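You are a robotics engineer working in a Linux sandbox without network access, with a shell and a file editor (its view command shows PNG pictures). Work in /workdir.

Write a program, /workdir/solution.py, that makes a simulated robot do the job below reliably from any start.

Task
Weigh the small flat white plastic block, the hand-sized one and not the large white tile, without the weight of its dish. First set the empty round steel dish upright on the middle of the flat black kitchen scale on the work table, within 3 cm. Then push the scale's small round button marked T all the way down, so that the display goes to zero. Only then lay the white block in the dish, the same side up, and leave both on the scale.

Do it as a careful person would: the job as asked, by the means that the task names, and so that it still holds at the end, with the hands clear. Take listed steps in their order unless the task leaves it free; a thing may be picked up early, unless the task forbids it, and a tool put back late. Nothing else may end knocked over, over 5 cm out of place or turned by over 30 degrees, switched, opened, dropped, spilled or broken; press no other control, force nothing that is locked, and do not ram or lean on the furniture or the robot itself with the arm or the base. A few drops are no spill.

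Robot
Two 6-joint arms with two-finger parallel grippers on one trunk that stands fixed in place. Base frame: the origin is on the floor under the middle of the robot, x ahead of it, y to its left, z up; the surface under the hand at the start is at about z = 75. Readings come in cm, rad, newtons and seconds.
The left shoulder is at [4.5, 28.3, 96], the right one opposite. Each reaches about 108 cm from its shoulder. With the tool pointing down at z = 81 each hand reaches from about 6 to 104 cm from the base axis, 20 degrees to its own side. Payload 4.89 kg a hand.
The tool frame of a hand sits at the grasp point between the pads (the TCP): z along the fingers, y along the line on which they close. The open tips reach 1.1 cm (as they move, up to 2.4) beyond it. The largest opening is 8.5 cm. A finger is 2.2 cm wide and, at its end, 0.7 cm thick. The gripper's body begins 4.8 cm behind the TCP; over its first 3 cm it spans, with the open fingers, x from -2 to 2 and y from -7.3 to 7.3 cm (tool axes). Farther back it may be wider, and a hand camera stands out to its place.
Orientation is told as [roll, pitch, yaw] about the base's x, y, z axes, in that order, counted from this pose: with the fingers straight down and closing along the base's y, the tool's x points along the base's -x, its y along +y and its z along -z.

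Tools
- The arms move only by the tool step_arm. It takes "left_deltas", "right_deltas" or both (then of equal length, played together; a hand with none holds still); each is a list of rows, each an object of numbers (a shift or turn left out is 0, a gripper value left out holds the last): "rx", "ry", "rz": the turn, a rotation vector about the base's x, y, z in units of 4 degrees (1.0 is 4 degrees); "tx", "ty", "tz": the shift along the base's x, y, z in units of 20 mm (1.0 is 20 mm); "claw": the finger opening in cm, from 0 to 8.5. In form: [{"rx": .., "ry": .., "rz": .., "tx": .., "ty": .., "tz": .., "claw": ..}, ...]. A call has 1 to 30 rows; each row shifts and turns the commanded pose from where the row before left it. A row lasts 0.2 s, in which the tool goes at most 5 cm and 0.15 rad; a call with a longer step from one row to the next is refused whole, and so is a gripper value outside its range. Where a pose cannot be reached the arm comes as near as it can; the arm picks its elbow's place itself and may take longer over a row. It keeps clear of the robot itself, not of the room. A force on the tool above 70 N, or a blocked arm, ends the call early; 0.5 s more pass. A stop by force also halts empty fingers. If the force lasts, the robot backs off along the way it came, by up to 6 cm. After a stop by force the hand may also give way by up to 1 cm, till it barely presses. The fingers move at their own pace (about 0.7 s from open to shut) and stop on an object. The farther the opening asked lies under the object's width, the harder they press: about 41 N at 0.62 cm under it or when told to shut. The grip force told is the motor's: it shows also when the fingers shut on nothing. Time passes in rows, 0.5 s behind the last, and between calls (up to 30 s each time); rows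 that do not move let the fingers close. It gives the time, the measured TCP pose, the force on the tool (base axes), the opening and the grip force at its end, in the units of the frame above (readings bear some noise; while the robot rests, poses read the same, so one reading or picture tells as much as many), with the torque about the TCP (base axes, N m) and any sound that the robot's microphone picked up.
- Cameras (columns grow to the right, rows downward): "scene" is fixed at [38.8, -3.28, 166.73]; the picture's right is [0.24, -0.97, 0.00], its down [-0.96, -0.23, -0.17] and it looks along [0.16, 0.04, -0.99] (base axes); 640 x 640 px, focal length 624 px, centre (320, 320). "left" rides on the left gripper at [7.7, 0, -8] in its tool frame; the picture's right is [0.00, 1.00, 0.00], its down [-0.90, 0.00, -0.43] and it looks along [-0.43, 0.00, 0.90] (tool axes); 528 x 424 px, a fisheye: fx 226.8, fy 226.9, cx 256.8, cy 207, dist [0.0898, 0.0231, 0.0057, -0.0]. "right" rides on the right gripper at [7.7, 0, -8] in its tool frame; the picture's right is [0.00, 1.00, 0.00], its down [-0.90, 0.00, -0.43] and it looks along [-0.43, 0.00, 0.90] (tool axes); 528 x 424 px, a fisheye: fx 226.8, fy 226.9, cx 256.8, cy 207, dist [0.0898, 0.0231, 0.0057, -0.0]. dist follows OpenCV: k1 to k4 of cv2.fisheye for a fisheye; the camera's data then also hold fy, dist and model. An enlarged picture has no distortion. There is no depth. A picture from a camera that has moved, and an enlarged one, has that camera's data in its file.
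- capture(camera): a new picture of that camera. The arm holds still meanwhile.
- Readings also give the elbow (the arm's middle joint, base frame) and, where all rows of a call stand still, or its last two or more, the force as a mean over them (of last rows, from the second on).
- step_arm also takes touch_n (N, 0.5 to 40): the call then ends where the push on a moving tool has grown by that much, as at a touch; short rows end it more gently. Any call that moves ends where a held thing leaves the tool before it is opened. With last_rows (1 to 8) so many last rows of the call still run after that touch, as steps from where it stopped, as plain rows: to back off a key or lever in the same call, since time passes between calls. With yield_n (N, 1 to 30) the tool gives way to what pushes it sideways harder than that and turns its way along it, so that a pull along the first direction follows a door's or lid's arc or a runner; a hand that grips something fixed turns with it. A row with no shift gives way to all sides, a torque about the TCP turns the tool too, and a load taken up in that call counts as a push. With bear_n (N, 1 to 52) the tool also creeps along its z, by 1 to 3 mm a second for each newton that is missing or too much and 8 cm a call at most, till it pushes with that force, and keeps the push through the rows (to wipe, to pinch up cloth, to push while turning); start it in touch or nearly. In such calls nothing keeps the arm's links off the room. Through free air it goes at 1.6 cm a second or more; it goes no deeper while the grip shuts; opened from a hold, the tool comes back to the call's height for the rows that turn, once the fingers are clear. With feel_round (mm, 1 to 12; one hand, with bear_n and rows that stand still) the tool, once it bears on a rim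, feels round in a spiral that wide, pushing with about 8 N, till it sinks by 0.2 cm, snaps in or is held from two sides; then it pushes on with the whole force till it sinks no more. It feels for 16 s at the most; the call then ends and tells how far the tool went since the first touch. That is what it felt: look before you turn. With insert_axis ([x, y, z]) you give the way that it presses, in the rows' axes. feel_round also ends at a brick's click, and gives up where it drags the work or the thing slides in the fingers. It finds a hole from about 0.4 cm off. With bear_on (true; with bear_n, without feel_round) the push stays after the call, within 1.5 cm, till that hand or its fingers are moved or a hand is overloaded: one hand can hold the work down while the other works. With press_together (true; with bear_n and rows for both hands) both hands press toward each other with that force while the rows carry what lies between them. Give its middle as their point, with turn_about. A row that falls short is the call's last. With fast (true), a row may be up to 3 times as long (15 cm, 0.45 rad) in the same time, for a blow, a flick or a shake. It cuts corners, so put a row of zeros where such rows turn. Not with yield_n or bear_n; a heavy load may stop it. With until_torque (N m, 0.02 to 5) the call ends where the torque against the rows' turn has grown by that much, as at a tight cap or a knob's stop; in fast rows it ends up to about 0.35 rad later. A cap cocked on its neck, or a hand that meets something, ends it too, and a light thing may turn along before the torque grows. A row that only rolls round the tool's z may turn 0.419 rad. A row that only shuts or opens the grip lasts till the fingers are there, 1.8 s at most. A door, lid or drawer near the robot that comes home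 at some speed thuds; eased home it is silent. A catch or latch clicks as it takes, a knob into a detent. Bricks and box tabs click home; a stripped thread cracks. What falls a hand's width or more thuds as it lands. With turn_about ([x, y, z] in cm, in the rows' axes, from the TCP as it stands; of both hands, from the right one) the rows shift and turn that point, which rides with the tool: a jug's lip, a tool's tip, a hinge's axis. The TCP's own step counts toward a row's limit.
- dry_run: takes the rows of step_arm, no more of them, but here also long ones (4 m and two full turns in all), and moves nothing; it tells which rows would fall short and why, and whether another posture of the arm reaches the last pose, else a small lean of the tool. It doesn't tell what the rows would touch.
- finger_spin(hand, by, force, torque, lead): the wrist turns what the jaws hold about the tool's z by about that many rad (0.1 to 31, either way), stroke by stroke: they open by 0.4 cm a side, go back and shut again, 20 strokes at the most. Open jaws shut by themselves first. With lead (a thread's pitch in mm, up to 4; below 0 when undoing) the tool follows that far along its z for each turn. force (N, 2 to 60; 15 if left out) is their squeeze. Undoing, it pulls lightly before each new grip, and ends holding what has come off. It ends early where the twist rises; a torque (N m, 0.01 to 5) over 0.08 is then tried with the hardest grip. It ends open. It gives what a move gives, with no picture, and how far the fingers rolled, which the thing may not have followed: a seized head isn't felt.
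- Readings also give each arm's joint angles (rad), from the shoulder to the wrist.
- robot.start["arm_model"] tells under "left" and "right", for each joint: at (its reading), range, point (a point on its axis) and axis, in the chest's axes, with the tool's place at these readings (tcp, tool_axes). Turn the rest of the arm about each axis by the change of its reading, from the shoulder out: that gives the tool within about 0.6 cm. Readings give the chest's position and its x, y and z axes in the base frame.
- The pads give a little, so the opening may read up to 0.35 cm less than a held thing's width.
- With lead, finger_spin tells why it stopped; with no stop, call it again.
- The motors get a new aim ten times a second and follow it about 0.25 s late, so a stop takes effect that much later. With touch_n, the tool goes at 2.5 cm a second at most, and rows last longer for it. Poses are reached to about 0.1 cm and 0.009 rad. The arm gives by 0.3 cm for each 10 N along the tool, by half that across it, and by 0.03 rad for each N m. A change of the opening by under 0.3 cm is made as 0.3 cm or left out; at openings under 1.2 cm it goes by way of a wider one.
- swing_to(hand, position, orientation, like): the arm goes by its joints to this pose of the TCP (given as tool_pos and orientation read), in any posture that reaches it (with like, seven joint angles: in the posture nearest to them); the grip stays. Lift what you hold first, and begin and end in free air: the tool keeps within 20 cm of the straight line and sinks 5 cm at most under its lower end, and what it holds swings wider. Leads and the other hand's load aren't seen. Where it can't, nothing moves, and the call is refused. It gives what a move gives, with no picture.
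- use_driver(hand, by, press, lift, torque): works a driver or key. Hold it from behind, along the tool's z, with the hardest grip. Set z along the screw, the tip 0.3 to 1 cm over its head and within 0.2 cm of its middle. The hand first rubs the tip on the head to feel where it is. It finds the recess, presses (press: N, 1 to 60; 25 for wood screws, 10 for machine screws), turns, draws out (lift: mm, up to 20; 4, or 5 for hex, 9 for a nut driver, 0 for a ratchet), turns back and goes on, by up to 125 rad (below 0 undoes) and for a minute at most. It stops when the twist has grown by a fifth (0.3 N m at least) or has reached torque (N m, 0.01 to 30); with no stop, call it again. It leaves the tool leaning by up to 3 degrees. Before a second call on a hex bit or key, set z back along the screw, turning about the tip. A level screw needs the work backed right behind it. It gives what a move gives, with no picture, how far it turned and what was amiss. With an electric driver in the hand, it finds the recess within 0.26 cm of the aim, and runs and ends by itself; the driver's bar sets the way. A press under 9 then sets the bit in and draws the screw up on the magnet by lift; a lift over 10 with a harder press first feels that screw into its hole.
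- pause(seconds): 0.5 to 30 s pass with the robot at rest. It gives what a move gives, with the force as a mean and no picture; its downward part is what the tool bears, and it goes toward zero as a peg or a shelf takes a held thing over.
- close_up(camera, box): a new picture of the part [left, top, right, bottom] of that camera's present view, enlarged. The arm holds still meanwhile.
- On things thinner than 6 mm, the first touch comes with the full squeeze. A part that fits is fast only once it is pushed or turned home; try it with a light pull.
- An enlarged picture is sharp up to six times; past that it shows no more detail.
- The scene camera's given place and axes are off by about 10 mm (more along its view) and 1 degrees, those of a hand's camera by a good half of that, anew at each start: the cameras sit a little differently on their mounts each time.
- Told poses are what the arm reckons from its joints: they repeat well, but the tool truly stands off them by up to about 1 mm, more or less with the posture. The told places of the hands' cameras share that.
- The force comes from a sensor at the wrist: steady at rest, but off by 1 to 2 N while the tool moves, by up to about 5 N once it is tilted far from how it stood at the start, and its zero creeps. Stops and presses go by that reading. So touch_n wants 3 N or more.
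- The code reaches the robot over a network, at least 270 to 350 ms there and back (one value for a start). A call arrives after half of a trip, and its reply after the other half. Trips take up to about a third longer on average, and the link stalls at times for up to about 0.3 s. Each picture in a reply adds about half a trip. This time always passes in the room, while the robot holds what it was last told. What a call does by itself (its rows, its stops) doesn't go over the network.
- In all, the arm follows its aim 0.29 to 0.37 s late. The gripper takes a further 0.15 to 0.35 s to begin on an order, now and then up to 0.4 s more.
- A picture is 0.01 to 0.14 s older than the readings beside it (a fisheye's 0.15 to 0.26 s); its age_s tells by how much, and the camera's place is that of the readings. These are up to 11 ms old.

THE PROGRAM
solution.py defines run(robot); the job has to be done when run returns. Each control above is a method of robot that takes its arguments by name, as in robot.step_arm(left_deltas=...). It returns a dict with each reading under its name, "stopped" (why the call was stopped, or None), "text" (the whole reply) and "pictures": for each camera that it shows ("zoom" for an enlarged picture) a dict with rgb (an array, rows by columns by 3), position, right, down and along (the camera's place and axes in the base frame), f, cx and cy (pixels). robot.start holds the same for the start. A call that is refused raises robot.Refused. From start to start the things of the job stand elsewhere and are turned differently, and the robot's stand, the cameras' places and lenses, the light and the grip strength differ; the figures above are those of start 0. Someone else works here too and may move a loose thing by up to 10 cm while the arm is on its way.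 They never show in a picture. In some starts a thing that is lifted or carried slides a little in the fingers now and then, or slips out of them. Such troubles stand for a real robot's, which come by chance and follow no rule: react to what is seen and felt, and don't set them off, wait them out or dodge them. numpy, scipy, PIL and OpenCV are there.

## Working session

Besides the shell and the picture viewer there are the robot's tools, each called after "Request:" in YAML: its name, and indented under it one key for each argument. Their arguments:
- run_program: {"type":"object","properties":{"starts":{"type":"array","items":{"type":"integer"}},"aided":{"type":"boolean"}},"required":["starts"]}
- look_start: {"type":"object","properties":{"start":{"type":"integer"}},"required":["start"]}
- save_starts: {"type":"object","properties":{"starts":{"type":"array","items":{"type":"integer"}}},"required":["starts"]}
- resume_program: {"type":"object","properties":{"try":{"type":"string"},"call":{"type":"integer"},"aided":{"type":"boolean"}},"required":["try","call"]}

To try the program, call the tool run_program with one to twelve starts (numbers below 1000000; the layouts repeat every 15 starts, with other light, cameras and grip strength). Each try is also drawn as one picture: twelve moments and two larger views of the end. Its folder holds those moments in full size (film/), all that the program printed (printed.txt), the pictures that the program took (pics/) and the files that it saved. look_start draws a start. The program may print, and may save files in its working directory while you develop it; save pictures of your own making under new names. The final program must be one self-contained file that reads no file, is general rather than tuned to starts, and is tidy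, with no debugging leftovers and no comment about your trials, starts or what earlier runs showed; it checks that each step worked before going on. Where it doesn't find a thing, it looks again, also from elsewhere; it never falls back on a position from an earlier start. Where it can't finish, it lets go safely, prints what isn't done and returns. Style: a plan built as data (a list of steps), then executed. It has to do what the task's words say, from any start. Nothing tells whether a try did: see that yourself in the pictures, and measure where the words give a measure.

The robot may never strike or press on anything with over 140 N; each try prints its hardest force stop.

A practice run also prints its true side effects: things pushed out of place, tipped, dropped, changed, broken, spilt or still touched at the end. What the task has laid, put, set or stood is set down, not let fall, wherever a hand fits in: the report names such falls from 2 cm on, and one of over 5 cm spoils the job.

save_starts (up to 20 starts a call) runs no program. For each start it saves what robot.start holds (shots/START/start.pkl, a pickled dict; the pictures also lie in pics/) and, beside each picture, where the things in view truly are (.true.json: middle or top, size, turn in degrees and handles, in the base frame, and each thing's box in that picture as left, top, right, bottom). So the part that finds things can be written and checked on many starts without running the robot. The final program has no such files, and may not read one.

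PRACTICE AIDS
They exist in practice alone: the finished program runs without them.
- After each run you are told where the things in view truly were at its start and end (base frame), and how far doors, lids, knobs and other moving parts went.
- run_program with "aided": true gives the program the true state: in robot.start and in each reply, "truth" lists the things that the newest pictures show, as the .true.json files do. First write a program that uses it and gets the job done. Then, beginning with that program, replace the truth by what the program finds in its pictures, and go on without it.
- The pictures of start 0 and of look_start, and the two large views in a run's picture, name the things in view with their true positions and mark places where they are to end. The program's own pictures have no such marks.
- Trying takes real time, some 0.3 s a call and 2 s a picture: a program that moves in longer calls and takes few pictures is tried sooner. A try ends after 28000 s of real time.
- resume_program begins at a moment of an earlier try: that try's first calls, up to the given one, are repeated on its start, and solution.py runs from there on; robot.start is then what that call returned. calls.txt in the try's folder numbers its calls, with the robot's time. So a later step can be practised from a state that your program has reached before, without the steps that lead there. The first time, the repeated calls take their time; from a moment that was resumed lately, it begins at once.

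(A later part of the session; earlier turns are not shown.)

Request:
run_program:
  starts: [1,4,8,9,13,17,20,22,26,29]
  aided: true

```text
start 1: the program ran to its end; ended at 22 s after 16 calls; force stops 0; side effects: none; picture: runs/006_start1/film.png
truly, at the start (base frame, cm): steel parts dish middle [65.5, 5.0, 77.1], turned -90.0 degrees; kitchen scale pan top [72.8, 24.0, 76.8], turned -90.0 degrees; kitchen scale tare button middle [62.4, 18.5, 76.9], slid to -0.0 (shut 0.0, open 0.2); white plastic block middle [61.3, -22.9, 75.7], turned 91.0 degrees; dish top [65.5, 5.0, 76.4], turned -90.0 degrees; laptop tray middle [78.2, -13.8, 98.5], turned to -0.0 degrees (shut 0.0, open 40.0); tray side clamp middle [74.0, -34.1, 97.6], slid to 0.0 (shut 0.0, open 6.4); lens locker door middle [70.6, -13.3, 82.7], turned to 0.0 degrees (shut 0.0, open 100.0); kitchen scale middle [71.0, 24.0, 75.9], turned -90.0 degrees; tray side clamp middle [74.1, 6.5, 97.6], slid to 0.0 (shut 0.0, open 6.4); aluminium lens locker middle [77.2, -14.6, 83.1], turned -90.0 degrees; spare lens middle [77.5, -13.1, 78.8], turned -90.0 degrees; steel test disc middle [66.4, -29.6, 75.1], turned -70.0 degrees; stop screw middle [63.7, -37.8, 77.9], turned -90.0 degrees; steel tag middle [87.7, 50.1, 75.5], turned -73.0 degrees; motor lead middle [80.6, -27.2, 75.6]
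truly, at the end (base frame, cm): steel parts dish middle [65.5, 5.0, 77.1], turned -90.0 degrees; kitchen scale pan top [72.8, 24.0, 76.8], turned -90.0 degrees; kitchen scale tare button middle [62.4, 18.5, 76.9], slid to -0.0 (shut 0.0, open 0.2); white plastic block middle [61.3, -22.9, 75.7], turned 91.0 degrees; dish top [65.5, 5.0, 76.4], turned -90.0 degrees; lens locker door middle [70.6, -13.3, 82.7], turned to 0.0 degrees (shut 0.0, open 100.0); laptop tray middle [78.2, -13.8, 98.5], turned to -0.0 degrees (shut 0.0, open 40.0); kitchen scale middle [71.0, 24.0, 75.9], turned -90.0 degrees; steel test disc middle [66.4, -29.6, 75.1], turned -70.0 degrees; tray side clamp middle [74.1, 6.5, 97.6], slid to 0.0 (shut 0.0, open 6.4); tray side clamp middle [74.0, -34.1, 97.6], slid to 0.0 (shut 0.0, open 6.4); stop screw middle [63.7, -37.8, 77.9], turned -90.0 degrees; aluminium lens locker middle [77.2, -14.6, 83.1], turned -90.0 degrees; motor lead middle [80.6, -27.2, 75.6]; round metal plug middle [80.9, -32.0, 75.8], turned -86.0 degrees; lens cap middle [72.2, -52.1, 109.0], turned -90.0 degrees
truly, parts that move: kitchen scale tare button slides from 0 (shut) to 2 (open) mm: -0 at the start, -0 to -0 on the way, -0 at the end; laptop tray turns from 0 (shut) to 40 (open) degrees: -0 at the start, -0 to -0 on the way, -0 at the end; tray side clamp slides from 0 (shut) to 64 (open) mm: 0 at the start, 0 to 0 on the way, 0 at the end; lens locker door turns from 0 (shut) to 100 (open) degrees: 0 at the start, 0 to 0 on the way, 0 at the end
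None [([44.92, 36.12, 101.97], [0.002, 0.0, -0.002]), ([45.0, -16.97, 103.98], [0.002, 0.001, 0.0])]
None [([44.07, 22.0, 102.08], [-0.004, -0.263, 0.005]), ([44.04, -18.01, 101.97], [-0.003, -0.265, 0.0])]
None [([47.97, 30.01, 91.94], [-0.003, -0.175, -0.96]), ([48.01, -10.07, 92.04], [0.0, -0.173, -0.957])]
None [([50.02, 22.01, 87.99], [0.002, 0.087, -0.002]), ([49.98, -17.97, 87.93], [-0.002, 0.085, -0.003])]
None [([47.97, 15.98, 92.07], [-0.002, -0.173, 0.962]), ([48.01, -23.94, 92.01], [-0.002, -0.171, 0.962])]
None [([49.01, 24.01, 96.01], [0.009, -0.66, -0.003]), ([48.98, -16.0, 96.04], [0.007, -0.665, -0.004])]

start 4: the program ran to its end; ended at 20 s after 16 calls; force stops 0; side effects: none; picture: runs/006_start4/film.png
truly, at the start (base frame, cm): steel parts dish middle [65.6, -0.3, 77.1], turned -14.0 degrees; kitchen scale pan top [67.8, 19.0, 76.8], turned -90.0 degrees; kitchen scale tare button middle [57.4, 13.5, 76.9], slid to -0.0 (shut 0.0, open 0.2); white plastic block middle [58.1, -23.2, 75.7], turned -90.0 degrees; dish top [65.6, -0.3, 76.4], turned -14.0 degrees; laptop tray middle [73.2, -18.8, 98.5], turned to -0.0 degrees (shut 0.0, open 40.0); lens locker door middle [65.6, -18.3, 82.7], turned to 0.0 degrees (shut 0.0, open 100.0); tray side clamp middle [69.1, 1.5, 97.6], slid to 0.0 (shut 0.0, open 6.4); aluminium lens locker middle [72.2, -19.6, 83.1], turned -90.0 degrees; tray side clamp middle [69.0, -39.1, 97.6], slid to 0.0 (shut 0.0, open 6.4); kitchen scale middle [66.0, 19.0, 75.9], turned -90.0 degrees; steel test disc middle [61.4, -34.6, 75.1], turned -70.0 degrees; stop screw middle [58.7, -42.8, 77.9], turned -90.0 degrees; steel tag middle [82.7, 45.1, 75.5], turned -73.0 degrees; steel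 tag middle [82.7, 51.7, 75.5], turned -84.0 degrees
truly, at the end (base frame, cm): steel parts dish middle [65.6, -0.3, 77.1], turned -14.0 degrees; kitchen scale pan top [67.8, 19.0, 76.8], turned -90.0 degrees; kitchen scale tare button middle [57.4, 13.5, 76.9], slid to -0.0 (shut 0.0, open 0.2); white plastic block middle [58.1, -23.2, 75.7], turned -90.0 degrees; dish top [65.6, -0.3, 76.4], turned -14.0 degrees; lens locker door middle [65.6, -18.3, 82.7], turned to 0.0 degrees (shut 0.0, open 100.0); laptop tray middle [73.2, -18.8, 98.5], turned to -0.0 degrees (shut 0.0, open 40.0); kitchen scale middle [66.0, 19.0, 75.9], turned -90.0 degrees; tray side clamp middle [69.1, 1.5, 97.6], slid to 0.0 (shut 0.0, open 6.4); aluminium lens locker middle [72.2, -19.6, 83.1], turned -90.0 degrees; steel test disc middle [61.4, -34.6, 75.1], turned -70.0 degrees; tray side clamp middle [69.0, -39.1, 97.6], slid to 0.0 (shut 0.0, open 6.4); stop screw middle [58.7, -42.8, 77.9], turned -90.0 degrees; motor lead middle [75.6, -32.2, 75.6]; round metal plug middle [75.9, -37.0, 75.8], turned -86.0 degrees; coiled motor lead middle [84.2, -32.3, 77.3], turned -90.0 degrees
truly, parts that move: kitchen scale tare button slides from 0 (shut) to 2 (open) mm: -0 at the start, -0 to -0 on the way, -0 at the end; laptop tray turns from 0 (shut) to 40 (open) degrees: -0 at the start, -0 to -0 on the way, -0 at the end; lens locker door turns from 0 (shut) to 100 (open) degrees: 0 at the start, 0 to 0 on the way, 0 at the end; tray side clamp slides from 0 (shut) to 64 (open) mm: 0 at the start, 0 to 0 on the way, 0 at the end
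None [([44.97, 30.23, 101.98], [0.0, 0.0, -0.002]), ([44.95, -16.37, 101.98], [0.0, 0.002, 0.0])]
None [([44.0, 22.0, 102.06], [-0.002, -0.256, 0.002]), ([43.99, -17.99, 102.01], [0.002, -0.267, 0.0])]
None [([48.01, 30.03, 91.95], [0.002, -0.178, -0.96]), ([48.01, -9.97, 91.95], [-0.005, -0.173, -0.958])]
None [([50.01, 21.98, 88.02], [0.002, 0.085, -0.002]), ([50.02, -18.05, 88.1], [0.005, 0.089, -0.002])]
None [([48.03, 16.02, 92.06], [-0.002, -0.171, 0.96]), ([48.01, -23.92, 92.01], [-0.005, -0.175, 0.96])]
None [([48.97, 24.03, 95.99], [-0.002, -0.667, 0.0]), ([48.94, -16.02, 96.02], [0.0, -0.667, 0.002])]

start 8: the program ran to its end; ended at 22 s after 16 calls; force stops 0; side effects: none; picture: runs/006_start8/film.png
truly, at the start (base frame, cm): steel parts dish middle [77.1, -4.6, 77.1], turned 1.0 degrees; kitchen scale pan top [72.8, 14.0, 76.8], turned -90.0 degrees; kitchen scale tare button middle [62.4, 8.5, 76.9], slid to -0.0 (shut 0.0, open 0.2); white plastic block middle [63.1, -28.2, 75.7], turned -90.0 degrees; dish top [77.1, -4.6, 76.4], turned 1.0 degrees; laptop tray middle [78.2, -23.8, 98.5], turned to -0.0 degrees (shut 0.0, open 40.0); tray side clamp middle [74.0, -44.1, 97.6], slid to 0.0 (shut 0.0, open 6.4); lens locker door middle [70.6, -23.3, 82.7], turned to 0.0 degrees (shut 0.0, open 100.0); kitchen scale middle [71.0, 14.0, 75.9], turned -90.0 degrees; tray side clamp middle [74.1, -3.5, 97.6], slid to 0.0 (shut 0.0, open 6.4); aluminium lens locker middle [77.2, -24.6, 83.1], turned -90.0 degrees; steel test disc middle [66.4, -39.6, 75.1], turned -70.0 degrees; stop screw middle [63.7, -47.8, 77.9], turned -90.0 degrees; steel tag middle [87.7, 40.1, 75.5], turned -73.0 degrees; coiled motor lead middle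 [89.2, -37.3, 77.3], turned -90.0 degrees; steel tag middle [87.7, 46.7, 75.5], turned -84.0 degrees
truly, at the end (base frame, cm): steel parts dish middle [77.1, -4.6, 77.1], turned 1.0 degrees; kitchen scale pan top [72.8, 14.0, 76.8], turned -90.0 degrees; kitchen scale tare button middle [62.4, 8.5, 76.9], slid to -0.0 (shut 0.0, open 0.2); white plastic block middle [63.1, -28.2, 75.7], turned -90.0 degrees; dish top [77.1, -4.6, 76.4], turned 1.0 degrees; lens locker door middle [70.6, -23.3, 82.7], turned to 0.0 degrees (shut 0.0, open 100.0); tray side clamp middle [74.1, -3.5, 97.6], slid to 0.0 (shut 0.0, open 6.4); laptop tray middle [78.2, -23.8, 98.5], turned to -0.0 degrees (shut 0.0, open 40.0); kitchen scale middle [71.0, 14.0, 75.9], turned -90.0 degrees; aluminium lens locker middle [77.2, -24.6, 83.1], turned -90.0 degrees; steel test disc middle [66.4, -39.6, 75.1], turned -70.0 degrees; tray side clamp middle [74.0, -44.1, 97.6], slid to 0.0 (shut 0.0, open 6.4); stop screw middle [63.7, -47.8, 77.9], turned -90.0 degrees; motor lead middle [80.6, -37.2, 75.6]
truly, parts that move: kitchen scale tare button slides from 0 (shut) to 2 (open) mm: -0 at the start, -0 to -0 on the way, -0 at the end; laptop tray turns from 0 (shut) to 40 (open) degrees: -0 at the start, -0 to -0 on the way, -0 at the end; tray side clamp slides from 0 (shut) to 64 (open) mm: 0 at the start, 0 to 0 on the way, 0 at the end; lens locker door turns from 0 (shut) to 100 (open) degrees: 0 at the start, 0 to 0 on the way, 0 at the end
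None [([45.02, 25.8, 102.07], [0.0, 0.002, 0.0]), ([45.07, -28.48, 107.07], [-0.003, -0.002, 0.002])]
None [([43.9, 21.99, 101.91], [0.0, -0.267, 0.002]), ([43.94, -18.0, 102.05], [0.002, -0.257, 0.0])]
None [([48.05, 29.97, 91.97], [0.002, -0.173, -0.965]), ([48.05, -10.05, 91.94], [0.002, -0.178, -0.965])]
None [([49.94, 21.95, 88.0], [0.0, 0.089, 0.004]), ([49.91, -17.95, 88.05], [0.002, 0.091, 0.005])]
None [([48.05, 16.08, 92.01], [-0.003, -0.178, 0.964]), ([48.05, -24.06, 91.95], [-0.002, -0.176, 0.957])]
None [([49.04, 23.97, 96.08], [0.012, -0.661, -0.01]), ([48.96, -15.99, 96.06], [0.002, -0.665, -0.001])]

start 9: the program ran to its end; ended at 21 s after 16 calls; force stops 0; side effects: none; picture: runs/006_start9/film.png
truly, at the start (base frame, cm): steel parts dish middle [68.0, 4.4, 77.1], turned -98.0 degrees; kitchen scale pan top [67.8, 24.0, 76.8], turned -90.0 degrees; kitchen scale tare button middle [57.4, 18.5, 76.9], slid to -0.0 (shut 0.0, open 0.2); white plastic block middle [58.5, -15.1, 75.7], turned -13.0 degrees; dish top [68.0, 4.4, 76.4], turned -98.0 degrees; laptop tray middle [73.2, -13.8, 98.5], turned to -0.0 degrees (shut 0.0, open 40.0); tray side clamp middle [69.0, -34.1, 97.6], slid to 0.0 (shut 0.0, open 6.4); lens locker door middle [65.6, -13.3, 82.7], turned to 0.0 degrees (shut 0.0, open 100.0); aluminium lens locker middle [72.2, -14.6, 83.1], turned -90.0 degrees; tray side clamp middle [69.1, 6.5, 97.6], slid to 0.0 (shut 0.0, open 6.4); steel test disc middle [61.4, -29.6, 75.1], turned -70.0 degrees; kitchen scale middle [66.0, 24.0, 75.9], turned -90.0 degrees; round metal plug middle [75.9, -32.0, 75.8], turned -86.0 degrees; coiled motor lead middle [84.2, -27.3, 77.3], turned -90.0 degrees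; stop screw middle [58.7, -37.8, 77.9], turned -90.0 degrees; white backing tile middle [69.2, -49.4, 78.0], turned -90.0 degrees
truly, at the end (base frame, cm): steel parts dish middle [68.0, 4.4, 77.1], turned -98.0 degrees; kitchen scale pan top [67.8, 24.0, 76.8], turned -90.0 degrees; kitchen scale tare button middle [57.4, 18.5, 76.9], slid to -0.0 (shut 0.0, open 0.2); white plastic block middle [58.5, -15.1, 75.7], turned -13.0 degrees; dish top [68.0, 4.4, 76.4], turned -98.0 degrees; lens locker door middle [65.6, -13.3, 82.7], turned to 0.0 degrees (shut 0.0, open 100.0); laptop tray middle [73.2, -13.8, 98.5], turned to -0.0 degrees (shut 0.0, open 40.0); kitchen scale middle [66.0, 24.0, 75.9], turned -90.0 degrees; tray side clamp middle [69.1, 6.5, 97.6], slid to 0.0 (shut 0.0, open 6.4); tray side clamp middle [69.0, -34.1, 97.6], slid to 0.0 (shut 0.0, open 6.4); steel test disc middle [61.4, -29.6, 75.1], turned -70.0 degrees; aluminium lens locker middle [72.2, -14.6, 83.1], turned -90.0 degrees; stop screw middle [58.7, -37.8, 77.9], turned -90.0 degrees; motor lead middle [75.6, -27.2, 75.6]; round metal plug middle [75.9, -32.0, 75.8], turned -86.0 degrees; coiled motor lead middle [84.2, -27.3, 77.3], turned -90.0 degrees
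truly, parts that move: kitchen scale tare button slides from 0 (shut) to 2 (open) mm: -0 at the start, -0 to -0 on the way, -0 at the end; laptop tray turns from 0 (shut) to 40 (open) degrees: -0 at the start, -0 to -0 on the way, -0 at the end; tray side clamp slides from 0 (shut) to 64 (open) mm: 0 at the start, 0 to 0 on the way, 0 at the end; lens locker door turns from 0 (shut) to 100 (open) degrees: 0 at the start, 0 to 0 on the way, 0 at the end
None [([45.05, 31.62, 106.01], [0.0, -0.002, 0.0]), ([44.96, -16.36, 103.21], [0.0, 0.0, 0.0])]
None [([43.96, 21.93, 102.06], [-0.002, -0.259, 0.002]), ([44.02, -18.01, 102.1], [0.002, -0.264, 0.0])]
None [([48.02, 30.0, 91.91], [0.0, -0.176, -0.967]), ([48.07, -9.99, 91.93], [-0.002, -0.173, -0.958])]
None [([50.05, 22.03, 88.01], [0.003, 0.087, 0.001]), ([49.92, -18.0, 88.06], [-0.002, 0.084, 0.0])]
None [([47.97, 16.0, 92.02], [-0.001, -0.176, 0.96]), ([48.02, -24.02, 91.98], [-0.002, -0.173, 0.958])]
None [([49.02, 23.98, 96.02], [0.002, -0.662, -0.001]), ([48.94, -16.04, 96.01], [0.007, -0.661, 0.002])]

start 13: the program ran to its end; ended at 20 s after 16 calls; force stops 0; side effects: none; picture: runs/006_start13/film.png
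truly, at the start (base frame, cm): steel parts dish middle [57.8, -5.7, 77.1], turned 179.0 degrees; kitchen scale pan top [62.8, 14.0, 76.8], turned -90.0 degrees; kitchen scale tare button middle [52.4, 8.5, 76.9], slid to -0.0 (shut 0.0, open 0.2); white plastic block middle [50.0, -31.9, 75.7], turned 0.0 degrees; dish top [57.8, -5.7, 76.4], turned 179.0 degrees; lens locker door middle [60.6, -23.3, 82.7], turned to 0.0 degrees (shut 0.0, open 100.0); laptop tray middle [68.2, -23.8, 98.5], turned to -0.0 degrees (shut 0.0, open 40.0); aluminium lens locker middle [67.2, -24.5, 83.1], turned -90.0 degrees; tray side clamp middle [64.1, -3.5, 97.6], slid to 0.0 (shut 0.0, open 6.4); tray side clamp middle [64.1, -44.1, 97.6], slid to 0.0 (shut 0.0, open 6.4); steel test disc middle [56.4, -39.6, 75.1], turned -70.0 degrees; stop screw middle [53.8, -47.7, 77.9], turned -90.0 degrees; motor lead middle [70.6, -37.2, 75.6]; kitchen scale middle [61.0, 14.0, 75.9], turned -90.0 degrees; coiled motor lead middle [79.2, -37.2, 77.3], turned -90.0 degrees; white backing tile middle [64.2, -59.4, 78.0], turned -90.0 degrees
truly, at the end (base frame, cm): steel parts dish middle [57.8, -5.7, 77.1], turned 179.0 degrees; kitchen scale pan top [62.8, 14.0, 76.8], turned -90.0 degrees; kitchen scale tare button middle [52.4, 8.5, 76.9], slid to -0.0 (shut 0.0, open 0.2); white plastic block middle [50.0, -31.9, 75.7], turned 0.0 degrees; dish top [57.8, -5.7, 76.4], turned 179.0 degrees; lens locker door middle [60.6, -23.3, 82.7], turned to 0.0 degrees (shut 0.0, open 100.0); tray side clamp middle [64.1, -3.5, 97.6], slid to 0.0 (shut 0.0, open 6.4); laptop tray middle [68.2, -23.8, 98.5], turned to -0.0 degrees (shut 0.0, open 40.0); kitchen scale middle [61.0, 14.0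, 75.9], turned -90.0 degrees; aluminium lens locker middle [67.2, -24.5, 83.1], turned -90.0 degrees; tray side clamp middle [64.1, -44.1, 97.6], slid to 0.0 (shut 0.0, open 6.4); steel test disc middle [56.4, -39.6, 75.1], turned -70.0 degrees; motor lead middle [70.6, -37.2, 75.6]; stop screw middle [53.8, -47.7, 77.9], turned -90.0 degrees; steel tag middle [77.7, 40.1, 75.5], turned -73.0 degrees; round metal plug middle [70.9, -42.0, 75.8], turned -86.0 degrees
truly, parts that move: kitchen scale tare button slides from 0 (shut) to 2 (open) mm: -0 at the start, -0 to -0 on the way, -0 at the end; lens locker door turns from 0 (shut) to 100 (open) degrees: 0 at the start, 0 to 0 on the way, 0 at the end; laptop tray turns from 0 (shut) to 40 (open) degrees: -0 at the start, -0 to -0 on the way, -0 at the end; tray side clamp slides from 0 (shut) to 64 (open) mm: 0 at the start, 0 to 0 on the way, 0 at the end
None [([45.01, 23.39, 106.53], [0.0, 0.001, -0.002]), ([45.01, -23.73, 102.01], [0.0, 0.0, 0.0])]
None [([43.99, 22.0, 101.94], [0.002, -0.262, -0.002]), ([43.97, -17.96, 102.0], [-0.003, -0.26, 0.0])]
None [([47.97, 29.95, 92.01], [-0.004, -0.175, -0.958]), ([48.07, -10.0, 91.99], [0.002, -0.18, -0.958])]
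None [([49.96, 22.06, 88.07], [0.003, 0.089, 0.0]), ([49.96, -18.02, 88.01], [-0.002, 0.093, 0.0])]
None [([47.98, 15.91, 91.98], [0.0, -0.175, 0.962]), ([47.98, -23.97, 91.96], [0.002, -0.175, 0.958])]
None [([48.98, 24.03, 95.99], [0.002, -0.669, -0.002]), ([48.99, -16.0, 96.1], [0.005, -0.667, -0.005])]

start 17: the program ran to its end; ended at 21 s after 16 calls; force stops 0; side effects: none; picture: runs/006_start17/film.png
truly, at the start (base frame, cm): steel parts dish middle [70.7, -0.3, 77.1], turned 83.0 degrees; kitchen scale pan top [72.8, 19.0, 76.8], turned -90.0 degrees; kitchen scale tare button middle [62.4, 13.5, 76.9], slid to -0.0 (shut 0.0, open 0.2); white plastic block middle [63.1, -23.2, 75.7], turned -90.0 degrees; dish top [70.7, -0.3, 76.4], turned 83.0 degrees; laptop tray middle [78.2, -18.8, 98.5], turned to -0.0 degrees (shut 0.0, open 40.0); tray side clamp middle [74.0, -39.1, 97.6], slid to 0.0 (shut 0.0, open 6.4); lens locker door middle [70.6, -18.3, 82.7], turned to 0.0 degrees (shut 0.0, open 100.0); aluminium lens locker middle [77.2, -19.6, 83.1], turned -90.0 degrees; steel test disc middle [66.4, -34.6, 75.1], turned -70.0 degrees; tray side clamp middle [74.1, 1.5, 97.6], slid to 0.0 (shut 0.0, open 6.4); stop screw middle [63.7, -42.8, 77.9], turned -90.0 degrees; kitchen scale middle [71.0, 19.0, 75.9], turned -90.0 degrees; white backing tile middle [74.2, -54.4, 78.0], turned -90.0 degrees; blue stepper drive middle [104.8, -33.6, 79.4], turned -96.0 degrees; rotary lead middle [92.5, -52.3, 77.9]
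truly, at the end (base frame, cm): steel parts dish middle [70.7, -0.3, 77.1], turned 83.0 degrees; kitchen scale pan top [72.8, 19.0, 76.8], turned -90.0 degrees; kitchen scale tare button middle [62.4, 13.5, 76.9], slid to -0.0 (shut 0.0, open 0.2); white plastic block middle [63.1, -23.2, 75.7], turned -90.0 degrees; dish top [70.7, -0.3, 76.4], turned 83.0 degrees; lens locker door middle [70.6, -18.3, 82.7], turned to 0.0 degrees (shut 0.0, open 100.0); laptop tray middle [78.2, -18.8, 98.5], turned to -0.0 degrees (shut 0.0, open 40.0); kitchen scale middle [71.0, 19.0, 75.9], turned -90.0 degrees; tray side clamp middle [74.1, 1.5, 97.6], slid to 0.0 (shut 0.0, open 6.4); steel test disc middle [66.4, -34.6, 75.1], turned -70.0 degrees; aluminium lens locker middle [77.2, -19.6, 83.1], turned -90.0 degrees; tray side clamp middle [74.0, -39.1, 97.6], slid to 0.0 (shut 0.0, open 6.4); stop screw middle [63.7, -42.8, 77.9], turned -90.0 degrees; motor lead middle [80.6, -32.2, 75.6]; round metal plug middle [80.9, -37.0, 75.8], turned -86.0 degrees
truly, parts that move: kitchen scale tare button slides from 0 (shut) to 2 (open) mm: -0 at the start, -0 to -0 on the way, -0 at the end; laptop tray turns from 0 (shut) to 40 (open) degrees: -0 at the start, -0 to -0 on the way, -0 at the end; tray side clamp slides from 0 (shut) to 64 (open) mm: 0 at the start, 0 to 0 on the way, 0 at the end; lens locker door turns from 0 (shut) to 100 (open) degrees: 0 at the start, 0 to 0 on the way, 0 at the end
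None [([44.99, 22.7, 102.86], [0.0, 0.0, -0.002]), ([45.04, -24.19, 102.02], [0.0, 0.0, 0.0])]
None [([44.01, 21.94, 102.01], [-0.002, -0.262, -0.002]), ([43.97, -17.93, 102.02], [-0.002, -0.263, 0.0])]
None [([47.93, 30.04, 91.96], [0.0, -0.173, -0.955]), ([48.06, -10.07, 91.97], [0.002, -0.173, -0.962])]
None [([50.04, 22.01, 88.04], [0.0, 0.085, 0.0]), ([49.98, -17.93, 88.0], [-0.003, 0.084, -0.002])]
None [([48.05, 16.08, 92.04], [-0.002, -0.171, 0.96]), ([47.99, -24.01, 91.95], [0.004, -0.173, 0.962])]
None [([48.92, 23.98, 95.94], [0.004, -0.667, -0.002]), ([49.01, -16.0, 96.08], [-0.003, -0.665, 0.001])]

start 20: the program ran to its end; ended at 22 s after 16 calls; force stops 0; side effects: none; picture: runs/006_start20/film.png
truly, at the start (base frame, cm): steel parts dish middle [60.5, 0.0, 77.1], turned -90.0 degrees; kitchen scale pan top [67.8, 19.0, 76.8], turned -90.0 degrees; kitchen scale tare button middle [57.4, 13.5, 76.9], slid to -0.0 (shut 0.0, open 0.2); white plastic block middle [56.6, -16.2, 75.7], turned 87.0 degrees; dish top [60.5, 0.0, 76.4], turned -90.0 degrees; laptop tray middle [73.2, -18.8, 98.5], turned to -0.0 degrees (shut 0.0, open 40.0); tray side clamp middle [69.1, 1.5, 97.6], slid to 0.0 (shut 0.0, open 6.4); lens locker door middle [65.6, -18.3, 82.7], turned to 0.0 degrees (shut 0.0, open 100.0); tray side clamp middle [69.0, -39.1, 97.6], slid to 0.0 (shut 0.0, open 6.4); kitchen scale middle [66.0, 19.0, 75.9], turned -90.0 degrees; aluminium lens locker middle [72.2, -19.6, 83.1], turned -90.0 degrees; steel test disc middle [61.4, -34.6, 75.1], turned -70.0 degrees; stop screw middle [58.7, -42.8, 77.9], turned -90.0 degrees; steel tag middle [82.7, 45.1, 75.5], turned -73.0 degrees; round metal plug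 middle [75.9, -37.0, 75.8], turned -86.0 degrees
truly, at the end (base frame, cm): steel parts dish middle [60.5, 0.0, 77.1], turned -90.0 degrees; kitchen scale pan top [67.8, 19.0, 76.8], turned -90.0 degrees; kitchen scale tare button middle [57.4, 13.5, 76.9], slid to -0.0 (shut 0.0, open 0.2); white plastic block middle [56.6, -16.2, 75.7], turned 87.0 degrees; dish top [60.5, 0.0, 76.4], turned -90.0 degrees; lens locker door middle [65.6, -18.3, 82.7], turned to 0.0 degrees (shut 0.0, open 100.0); laptop tray middle [73.2, -18.8, 98.5], turned to -0.0 degrees (shut 0.0, open 40.0); tray side clamp middle [69.1, 1.5, 97.6], slid to 0.0 (shut 0.0, open 6.4); kitchen scale middle [66.0, 19.0, 75.9], turned -90.0 degrees; aluminium lens locker middle [72.2, -19.6, 83.1], turned -90.0 degrees; steel test disc middle [61.4, -34.6, 75.1], turned -70.0 degrees; tray side clamp middle [69.0, -39.1, 97.6], slid to 0.0 (shut 0.0, open 6.4); stop screw middle [58.7, -42.8, 77.9], turned -90.0 degrees; motor lead middle [75.6, -32.2, 75.6]; round metal plug middle [75.9, -37.0, 75.8], turned -86.0 degrees; coiled motor lead middle [84.2, -32.3, 77.3], turned -90.0 degrees
truly, parts that move: kitchen scale tare button slides from 0 (shut) to 2 (open) mm: -0 at the start, -0 to -0 on the way, -0 at the end; laptop tray turns from 0 (shut) to 40 (open) degrees: -0 at the start, -0 to -0 on the way, -0 at the end; tray side clamp slides from 0 (shut) to 64 (open) mm: 0 at the start, 0 to 0 on the way, 0 at the end; lens locker door turns from 0 (shut) to 100 (open) degrees: 0 at the start, 0 to 0 on the way, 0 at the end
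None [([44.99, 30.27, 101.95], [0.0, -0.002, -0.003]), ([45.0, -15.28, 106.92], [0.002, 0.0, -0.004])]
None [([44.02, 22.03, 102.11], [-0.003, -0.26, 0.005]), ([44.05, -18.04, 102.07], [-0.004, -0.26, 0.005])]
None [([48.01, 30.02, 92.05], [0.0, -0.175, -0.96]), ([47.91, -9.96, 91.91], [-0.002, -0.176, -0.955])]
None [([49.99, 22.02, 87.89], [0.009, 0.085, -0.005]), ([50.02, -17.96, 88.0], [0.0, 0.091, -0.007])]
None [([47.98, 16.01, 91.97], [-0.004, -0.173, 0.964]), ([47.98, -23.97, 92.03], [-0.002, -0.18, 0.965])]
None [([48.98, 24.04, 96.02], [0.002, -0.665, -0.002]), ([49.08, -15.93, 96.04], [0.002, -0.667, -0.004])]

start 22: the program ran to its end; ended at 20 s after 16 calls; force stops 0; side effects: none; picture: runs/006_start22/film.png
truly, at the start (base frame, cm): steel parts dish middle [69.1, 5.3, 77.1], turned -166.0 degrees; kitchen scale pan top [72.8, 24.0, 76.8], turned -90.0 degrees; kitchen scale tare button middle [62.4, 18.5, 76.9], slid to -0.0 (shut 0.0, open 0.2); white plastic block middle [61.7, -15.3, 75.7], turned -156.0 degrees; dish top [69.1, 5.3, 76.4], turned -166.0 degrees; lens locker door middle [70.6, -13.3, 82.7], turned to 0.0 degrees (shut 0.0, open 100.0); laptop tray middle [78.2, -13.8, 98.5], turned to -0.0 degrees (shut 0.0, open 40.0); kitchen scale middle [71.0, 24.0, 75.9], turned -90.0 degrees; tray side clamp middle [74.1, 6.5, 97.6], slid to 0.0 (shut 0.0, open 6.4); tray side clamp middle [74.0, -34.1, 97.6], slid to 0.0 (shut 0.0, open 6.4); steel test disc middle [66.4, -29.6, 75.1], turned -70.0 degrees; aluminium lens locker middle [77.2, -14.6, 83.1], turned -90.0 degrees; stop screw middle [63.7, -37.8, 77.9], turned -90.0 degrees; motor lead middle [80.6, -27.2, 75.6]; round metal plug middle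 [80.9, -32.0, 75.8], turned -86.0 degrees; coiled motor lead middle [89.2, -27.3, 77.3], turned -90.0 degrees
truly, at the end (base frame, cm): steel parts dish middle [69.1, 5.3, 77.1], turned -166.0 degrees; kitchen scale pan top [72.8, 24.0, 76.8], turned -90.0 degrees; kitchen scale tare button middle [62.4, 18.5, 76.9], slid to -0.0 (shut 0.0, open 0.2); white plastic block middle [61.7, -15.3, 75.7], turned -156.0 degrees; dish top [69.1, 5.3, 76.4], turned -166.0 degrees; lens locker door middle [70.6, -13.3, 82.7], turned to 0.0 degrees (shut 0.0, open 100.0); laptop tray middle [78.2, -13.8, 98.5], turned to -0.0 degrees (shut 0.0, open 40.0); kitchen scale middle [71.0, 24.0, 75.9], turned -90.0 degrees; steel test disc middle [66.4, -29.6, 75.1], turned -70.0 degrees; tray side clamp middle [74.1, 6.5, 97.6], slid to 0.0 (shut 0.0, open 6.4); tray side clamp middle [74.0, -34.1, 97.6], slid to 0.0 (shut 0.0, open 6.4); stop screw middle [63.7, -37.8, 77.9], turned -90.0 degrees; aluminium lens locker middle [77.2, -14.6, 83.1], turned -90.0 degrees; motor lead middle [80.6, -27.2, 75.6]; round metal plug middle [80.9, -32.0, 75.8], turned -86.0 degrees; lens cap middle [72.2, -52.1, 109.0], turned -90.0 degrees
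truly, parts that move: kitchen scale tare button slides from 0 (shut) to 2 (open) mm: -0 at the start, -0 to -0 on the way, -0 at the end; lens locker door turns from 0 (shut) to 100 (open) degrees: 0 at the start, 0 to 0 on the way, 0 at the end; laptop tray turns from 0 (shut) to 40 (open) degrees: -0 at the start, -0 to -0 on the way, -0 at the end; tray side clamp slides from 0 (shut) to 64 (open) mm: 0 at the start, 0 to 0 on the way, 0 at the end
None [([44.93, 26.17, 101.98], [0.0, -0.001, 0.0]), ([44.96, -16.11, 101.98], [0.0, 0.0, 0.0])]
None [([44.07, 21.97, 102.04], [-0.002, -0.256, 0.002]), ([43.98, -17.97, 102.01], [0.002, -0.258, 0.0])]
None [([48.0, 30.06, 91.97], [-0.002, -0.182, -0.963]), ([48.02, -9.97, 92.03], [-0.007, -0.178, -0.959])]
None [([50.02, 21.95, 88.03], [0.005, 0.089, 0.0]), ([50.02, -18.02, 88.02], [0.009, 0.088, 0.0])]
None [([47.96, 16.05, 92.02], [0.001, -0.175, 0.957]), ([48.0, -24.0, 92.0], [-0.003, -0.175, 0.958])]
None [([49.08, 23.99, 96.02], [-0.003, -0.661, 0.005]), ([49.01, -16.03, 96.08], [0.003, -0.661, -0.002])]

start 26: the program ran to its end; ended at 21 s after 16 calls; force stops 0; side effects: none; picture: runs/006_start26/film.png
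truly, at the start (base frame, cm): steel parts dish middle [60.5, 5.0, 77.1], turned -90.0 degrees; kitchen scale pan top [67.8, 24.0, 76.8], turned -90.0 degrees; kitchen scale tare button middle [57.4, 18.5, 76.9], slid to -0.0 (shut 0.0, open 0.2); white plastic block middle [57.3, -17.2, 75.7], turned -31.0 degrees; dish top [60.5, 5.0, 76.4], turned -90.0 degrees; laptop tray middle [73.2, -13.8, 98.5], turned to -0.0 degrees (shut 0.0, open 40.0); tray side clamp middle [69.0, -34.1, 97.6], slid to 0.0 (shut 0.0, open 6.4); lens locker door middle [65.6, -13.3, 82.7], turned to 0.0 degrees (shut 0.0, open 100.0); tray side clamp middle [69.1, 6.5, 97.6], slid to 0.0 (shut 0.0, open 6.4); aluminium lens locker middle [72.2, -14.6, 83.1], turned -90.0 degrees; kitchen scale middle [66.0, 24.0, 75.9], turned -90.0 degrees; steel test disc middle [61.4, -29.6, 75.1], turned -70.0 degrees; stop screw middle [58.7, -37.8, 77.9], turned -90.0 degrees; motor lead middle [75.6, -27.2, 75.6]; round metal plug middle [75.9, -32.0, 75.8], turned -86.0 degrees; coiled motor lead middle [84.2, -27.3, 77.3], turned -90.0 degrees
truly, at the end (base frame, cm): steel parts dish middle [60.5, 5.0, 77.1], turned -90.0 degrees; kitchen scale pan top [67.8, 24.0, 76.8], turned -90.0 degrees; kitchen scale tare button middle [57.4, 18.5, 76.9], slid to -0.0 (shut 0.0, open 0.2); white plastic block middle [57.3, -17.2, 75.7], turned -31.0 degrees; dish top [60.5, 5.0, 76.4], turned -90.0 degrees; lens locker door middle [65.6, -13.3, 82.7], turned to 0.0 degrees (shut 0.0, open 100.0); laptop tray middle [73.2, -13.8, 98.5], turned to -0.0 degrees (shut 0.0, open 40.0); kitchen scale middle [66.0, 24.0, 75.9], turned -90.0 degrees; tray side clamp middle [69.1, 6.5, 97.6], slid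 to 0.0 (shut 0.0, open 6.4); tray side clamp middle [69.0, -34.1, 97.6], slid to 0.0 (shut 0.0, open 6.4); steel test disc middle [61.4, -29.6, 75.1], turned -70.0 degrees; aluminium lens locker middle [72.2, -14.6, 83.1], turned -90.0 degrees; stop screw middle [58.7, -37.8, 77.9], turned -90.0 degrees; motor lead middle [75.6, -27.2, 75.6]; round metal plug middle [75.9, -32.0, 75.8], turned -86.0 degrees; coiled motor lead middle [84.2, -27.3, 77.3], turned -90.0 degrees
truly, parts that move: kitchen scale tare button slides from 0 (shut) to 2 (open) mm: -0 at the start, -0 to -0 on the way, -0 at the end; laptop tray turns from 0 (shut) to 40 (open) degrees: -0 at the start, -0 to -0 on the way, -0 at the end; tray side clamp slides from 0 (shut) to 64 (open) mm: 0 at the start, 0 to 0 on the way, 0 at the end; lens locker door turns from 0 (shut) to 100 (open) degrees: 0 at the start, 0 to 0 on the way, 0 at the end
None [([44.98, 23.1, 101.98], [0.0, 0.0, 0.0]), ([45.01, -18.34, 101.98], [0.0, 0.002, 0.0])]
None [([44.04, 22.06, 102.02], [0.0, -0.262, 0.0]), ([44.05, -18.0, 102.02], [0.002, -0.267, -0.002])]
None [([47.99, 29.97, 92.02], [0.0, -0.174, -0.96]), ([47.93, -10.04, 91.98], [-0.005, -0.169, -0.958])]
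None [([49.99, 22.0, 87.94], [0.0, 0.087, -0.002]), ([49.96, -17.99, 87.98], [0.005, 0.087, -0.004])]
None [([47.97, 15.95, 92.09], [-0.002, -0.179, 0.963]), ([48.03, -24.03, 92.0], [-0.003, -0.18, 0.962])]
None [([49.02, 24.0, 96.04], [0.0, -0.665, 0.002]), ([48.93, -16.01, 96.01], [0.003, -0.664, 0.001])]

start 29: the program ran to its end; ended at 22 s after 16 calls; force stops 0; side effects: none; picture: runs/006_start29/film.png
truly, at the start (base frame, cm): steel parts dish middle [63.5, -0.5, 77.1], turned 12.0 degrees; kitchen scale pan top [67.8, 19.0, 76.8], turned -90.0 degrees; kitchen scale tare button middle [57.4, 13.5, 76.9], slid to -0.0 (shut 0.0, open 0.2); white plastic block middle [56.2, -18.4, 75.7], turned 155.0 degrees; dish top [63.5, -0.5, 76.4], turned 12.0 degrees; tray side clamp middle [69.0, -39.1, 97.6], slid to 0.0 (shut 0.0, open 6.4); laptop tray middle [73.2, -18.8, 98.5], turned to -0.0 degrees (shut 0.0, open 40.0); lens locker door middle [65.6, -18.3, 82.7], turned to 0.0 degrees (shut 0.0, open 100.0); aluminium lens locker middle [72.2, -19.6, 83.1], turned -90.0 degrees; spare lens middle [72.5, -18.1, 78.8], turned -90.0 degrees; kitchen scale middle [66.0, 19.0, 75.9], turned -90.0 degrees; steel test disc middle [61.4, -34.6, 75.1], turned -70.0 degrees; stop screw middle [58.7, -42.8, 77.9], turned -90.0 degrees; tray side clamp middle [69.1, 1.5, 97.6], slid to 0.0 (shut 0.0, open 6.4); steel tag middle [82.7, 45.1, 75.5], turned -73.0 degrees; steel tag middle [82.7, 51.7, 75.5], turned -84.0 degrees
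truly, at the end (base frame, cm): steel parts dish middle [63.5, -0.5, 77.1], turned 12.0 degrees; kitchen scale pan top [67.8, 19.0, 76.8], turned -90.0 degrees; kitchen scale tare button middle [57.4, 13.5, 76.9], slid to -0.0 (shut 0.0, open 0.2); white plastic block middle [56.2, -18.4, 75.7], turned 155.0 degrees; dish top [63.5, -0.5, 76.4], turned 12.0 degrees; lens locker door middle [65.6, -18.3, 82.7], turned to 0.0 degrees (shut 0.0, open 100.0); laptop tray middle [73.2, -18.8, 98.5], turned to -0.0 degrees (shut 0.0, open 40.0); tray side clamp middle [69.1, 1.5, 97.6], slid to 0.0 (shut 0.0, open 6.4); kitchen scale middle [66.0, 19.0, 75.9], turned -90.0 degrees; aluminium lens locker middle [72.2, -19.6, 83.1], turned -90.0 degrees; steel test disc middle [61.4, -34.6, 75.1], turned -70.0 degrees; tray side clamp middle [69.0, -39.1, 97.6], slid to 0.0 (shut 0.0, open 6.4); stop screw middle [58.7, -42.8, 77.9], turned -90.0 degrees; motor lead middle [75.6, -32.2, 75.6]; round metal plug middle [75.9, -37.0, 75.8], turned -86.0 degrees; coiled motor lead middle [84.2, -32.3, 77.3], turned -90.0 degrees
truly, parts that move: kitchen scale tare button slides from 0 (shut) to 2 (open) mm: -0 at the start, -0 to -0 on the way, -0 at the end; tray side clamp slides from 0 (shut) to 64 (open) mm: 0 at the start, 0 to 0 on the way, 0 at the end; laptop tray turns from 0 (shut) to 40 (open) degrees: -0 at the start, -0 to -0 on the way, -0 at the end; lens locker door turns from 0 (shut) to 100 (open) degrees: 0 at the start, 0 to 0 on the way, 0 at the end
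None [([45.0, 36.08, 102.01], [0.0, 0.0, 0.0]), ([44.99, -28.3, 103.31], [0.0, 0.0, -0.002])]
None [([44.0, 21.98, 102.06], [-0.002, -0.262, 0.003]), ([44.0, -17.98, 101.98], [0.0, -0.262, 0.002])]
None [([48.0, 30.01, 91.93], [0.003, -0.176, -0.967]), ([48.0, -10.01, 91.99], [-0.003, -0.176, -0.958])]
None [([49.97, 22.02, 87.98], [-0.004, 0.089, 0.004]), ([49.96, -17.98, 87.96], [0.002, 0.086, -0.002])]
None [([48.02, 16.05, 92.03], [0.002, -0.175, 0.961]), ([48.02, -24.02, 92.08], [0.0, -0.173, 0.962])]
None [([48.91, 23.95, 96.04], [0.007, -0.665, -0.007]), ([48.96, -15.99, 95.96], [-0.002, -0.663, 0.0])]
```

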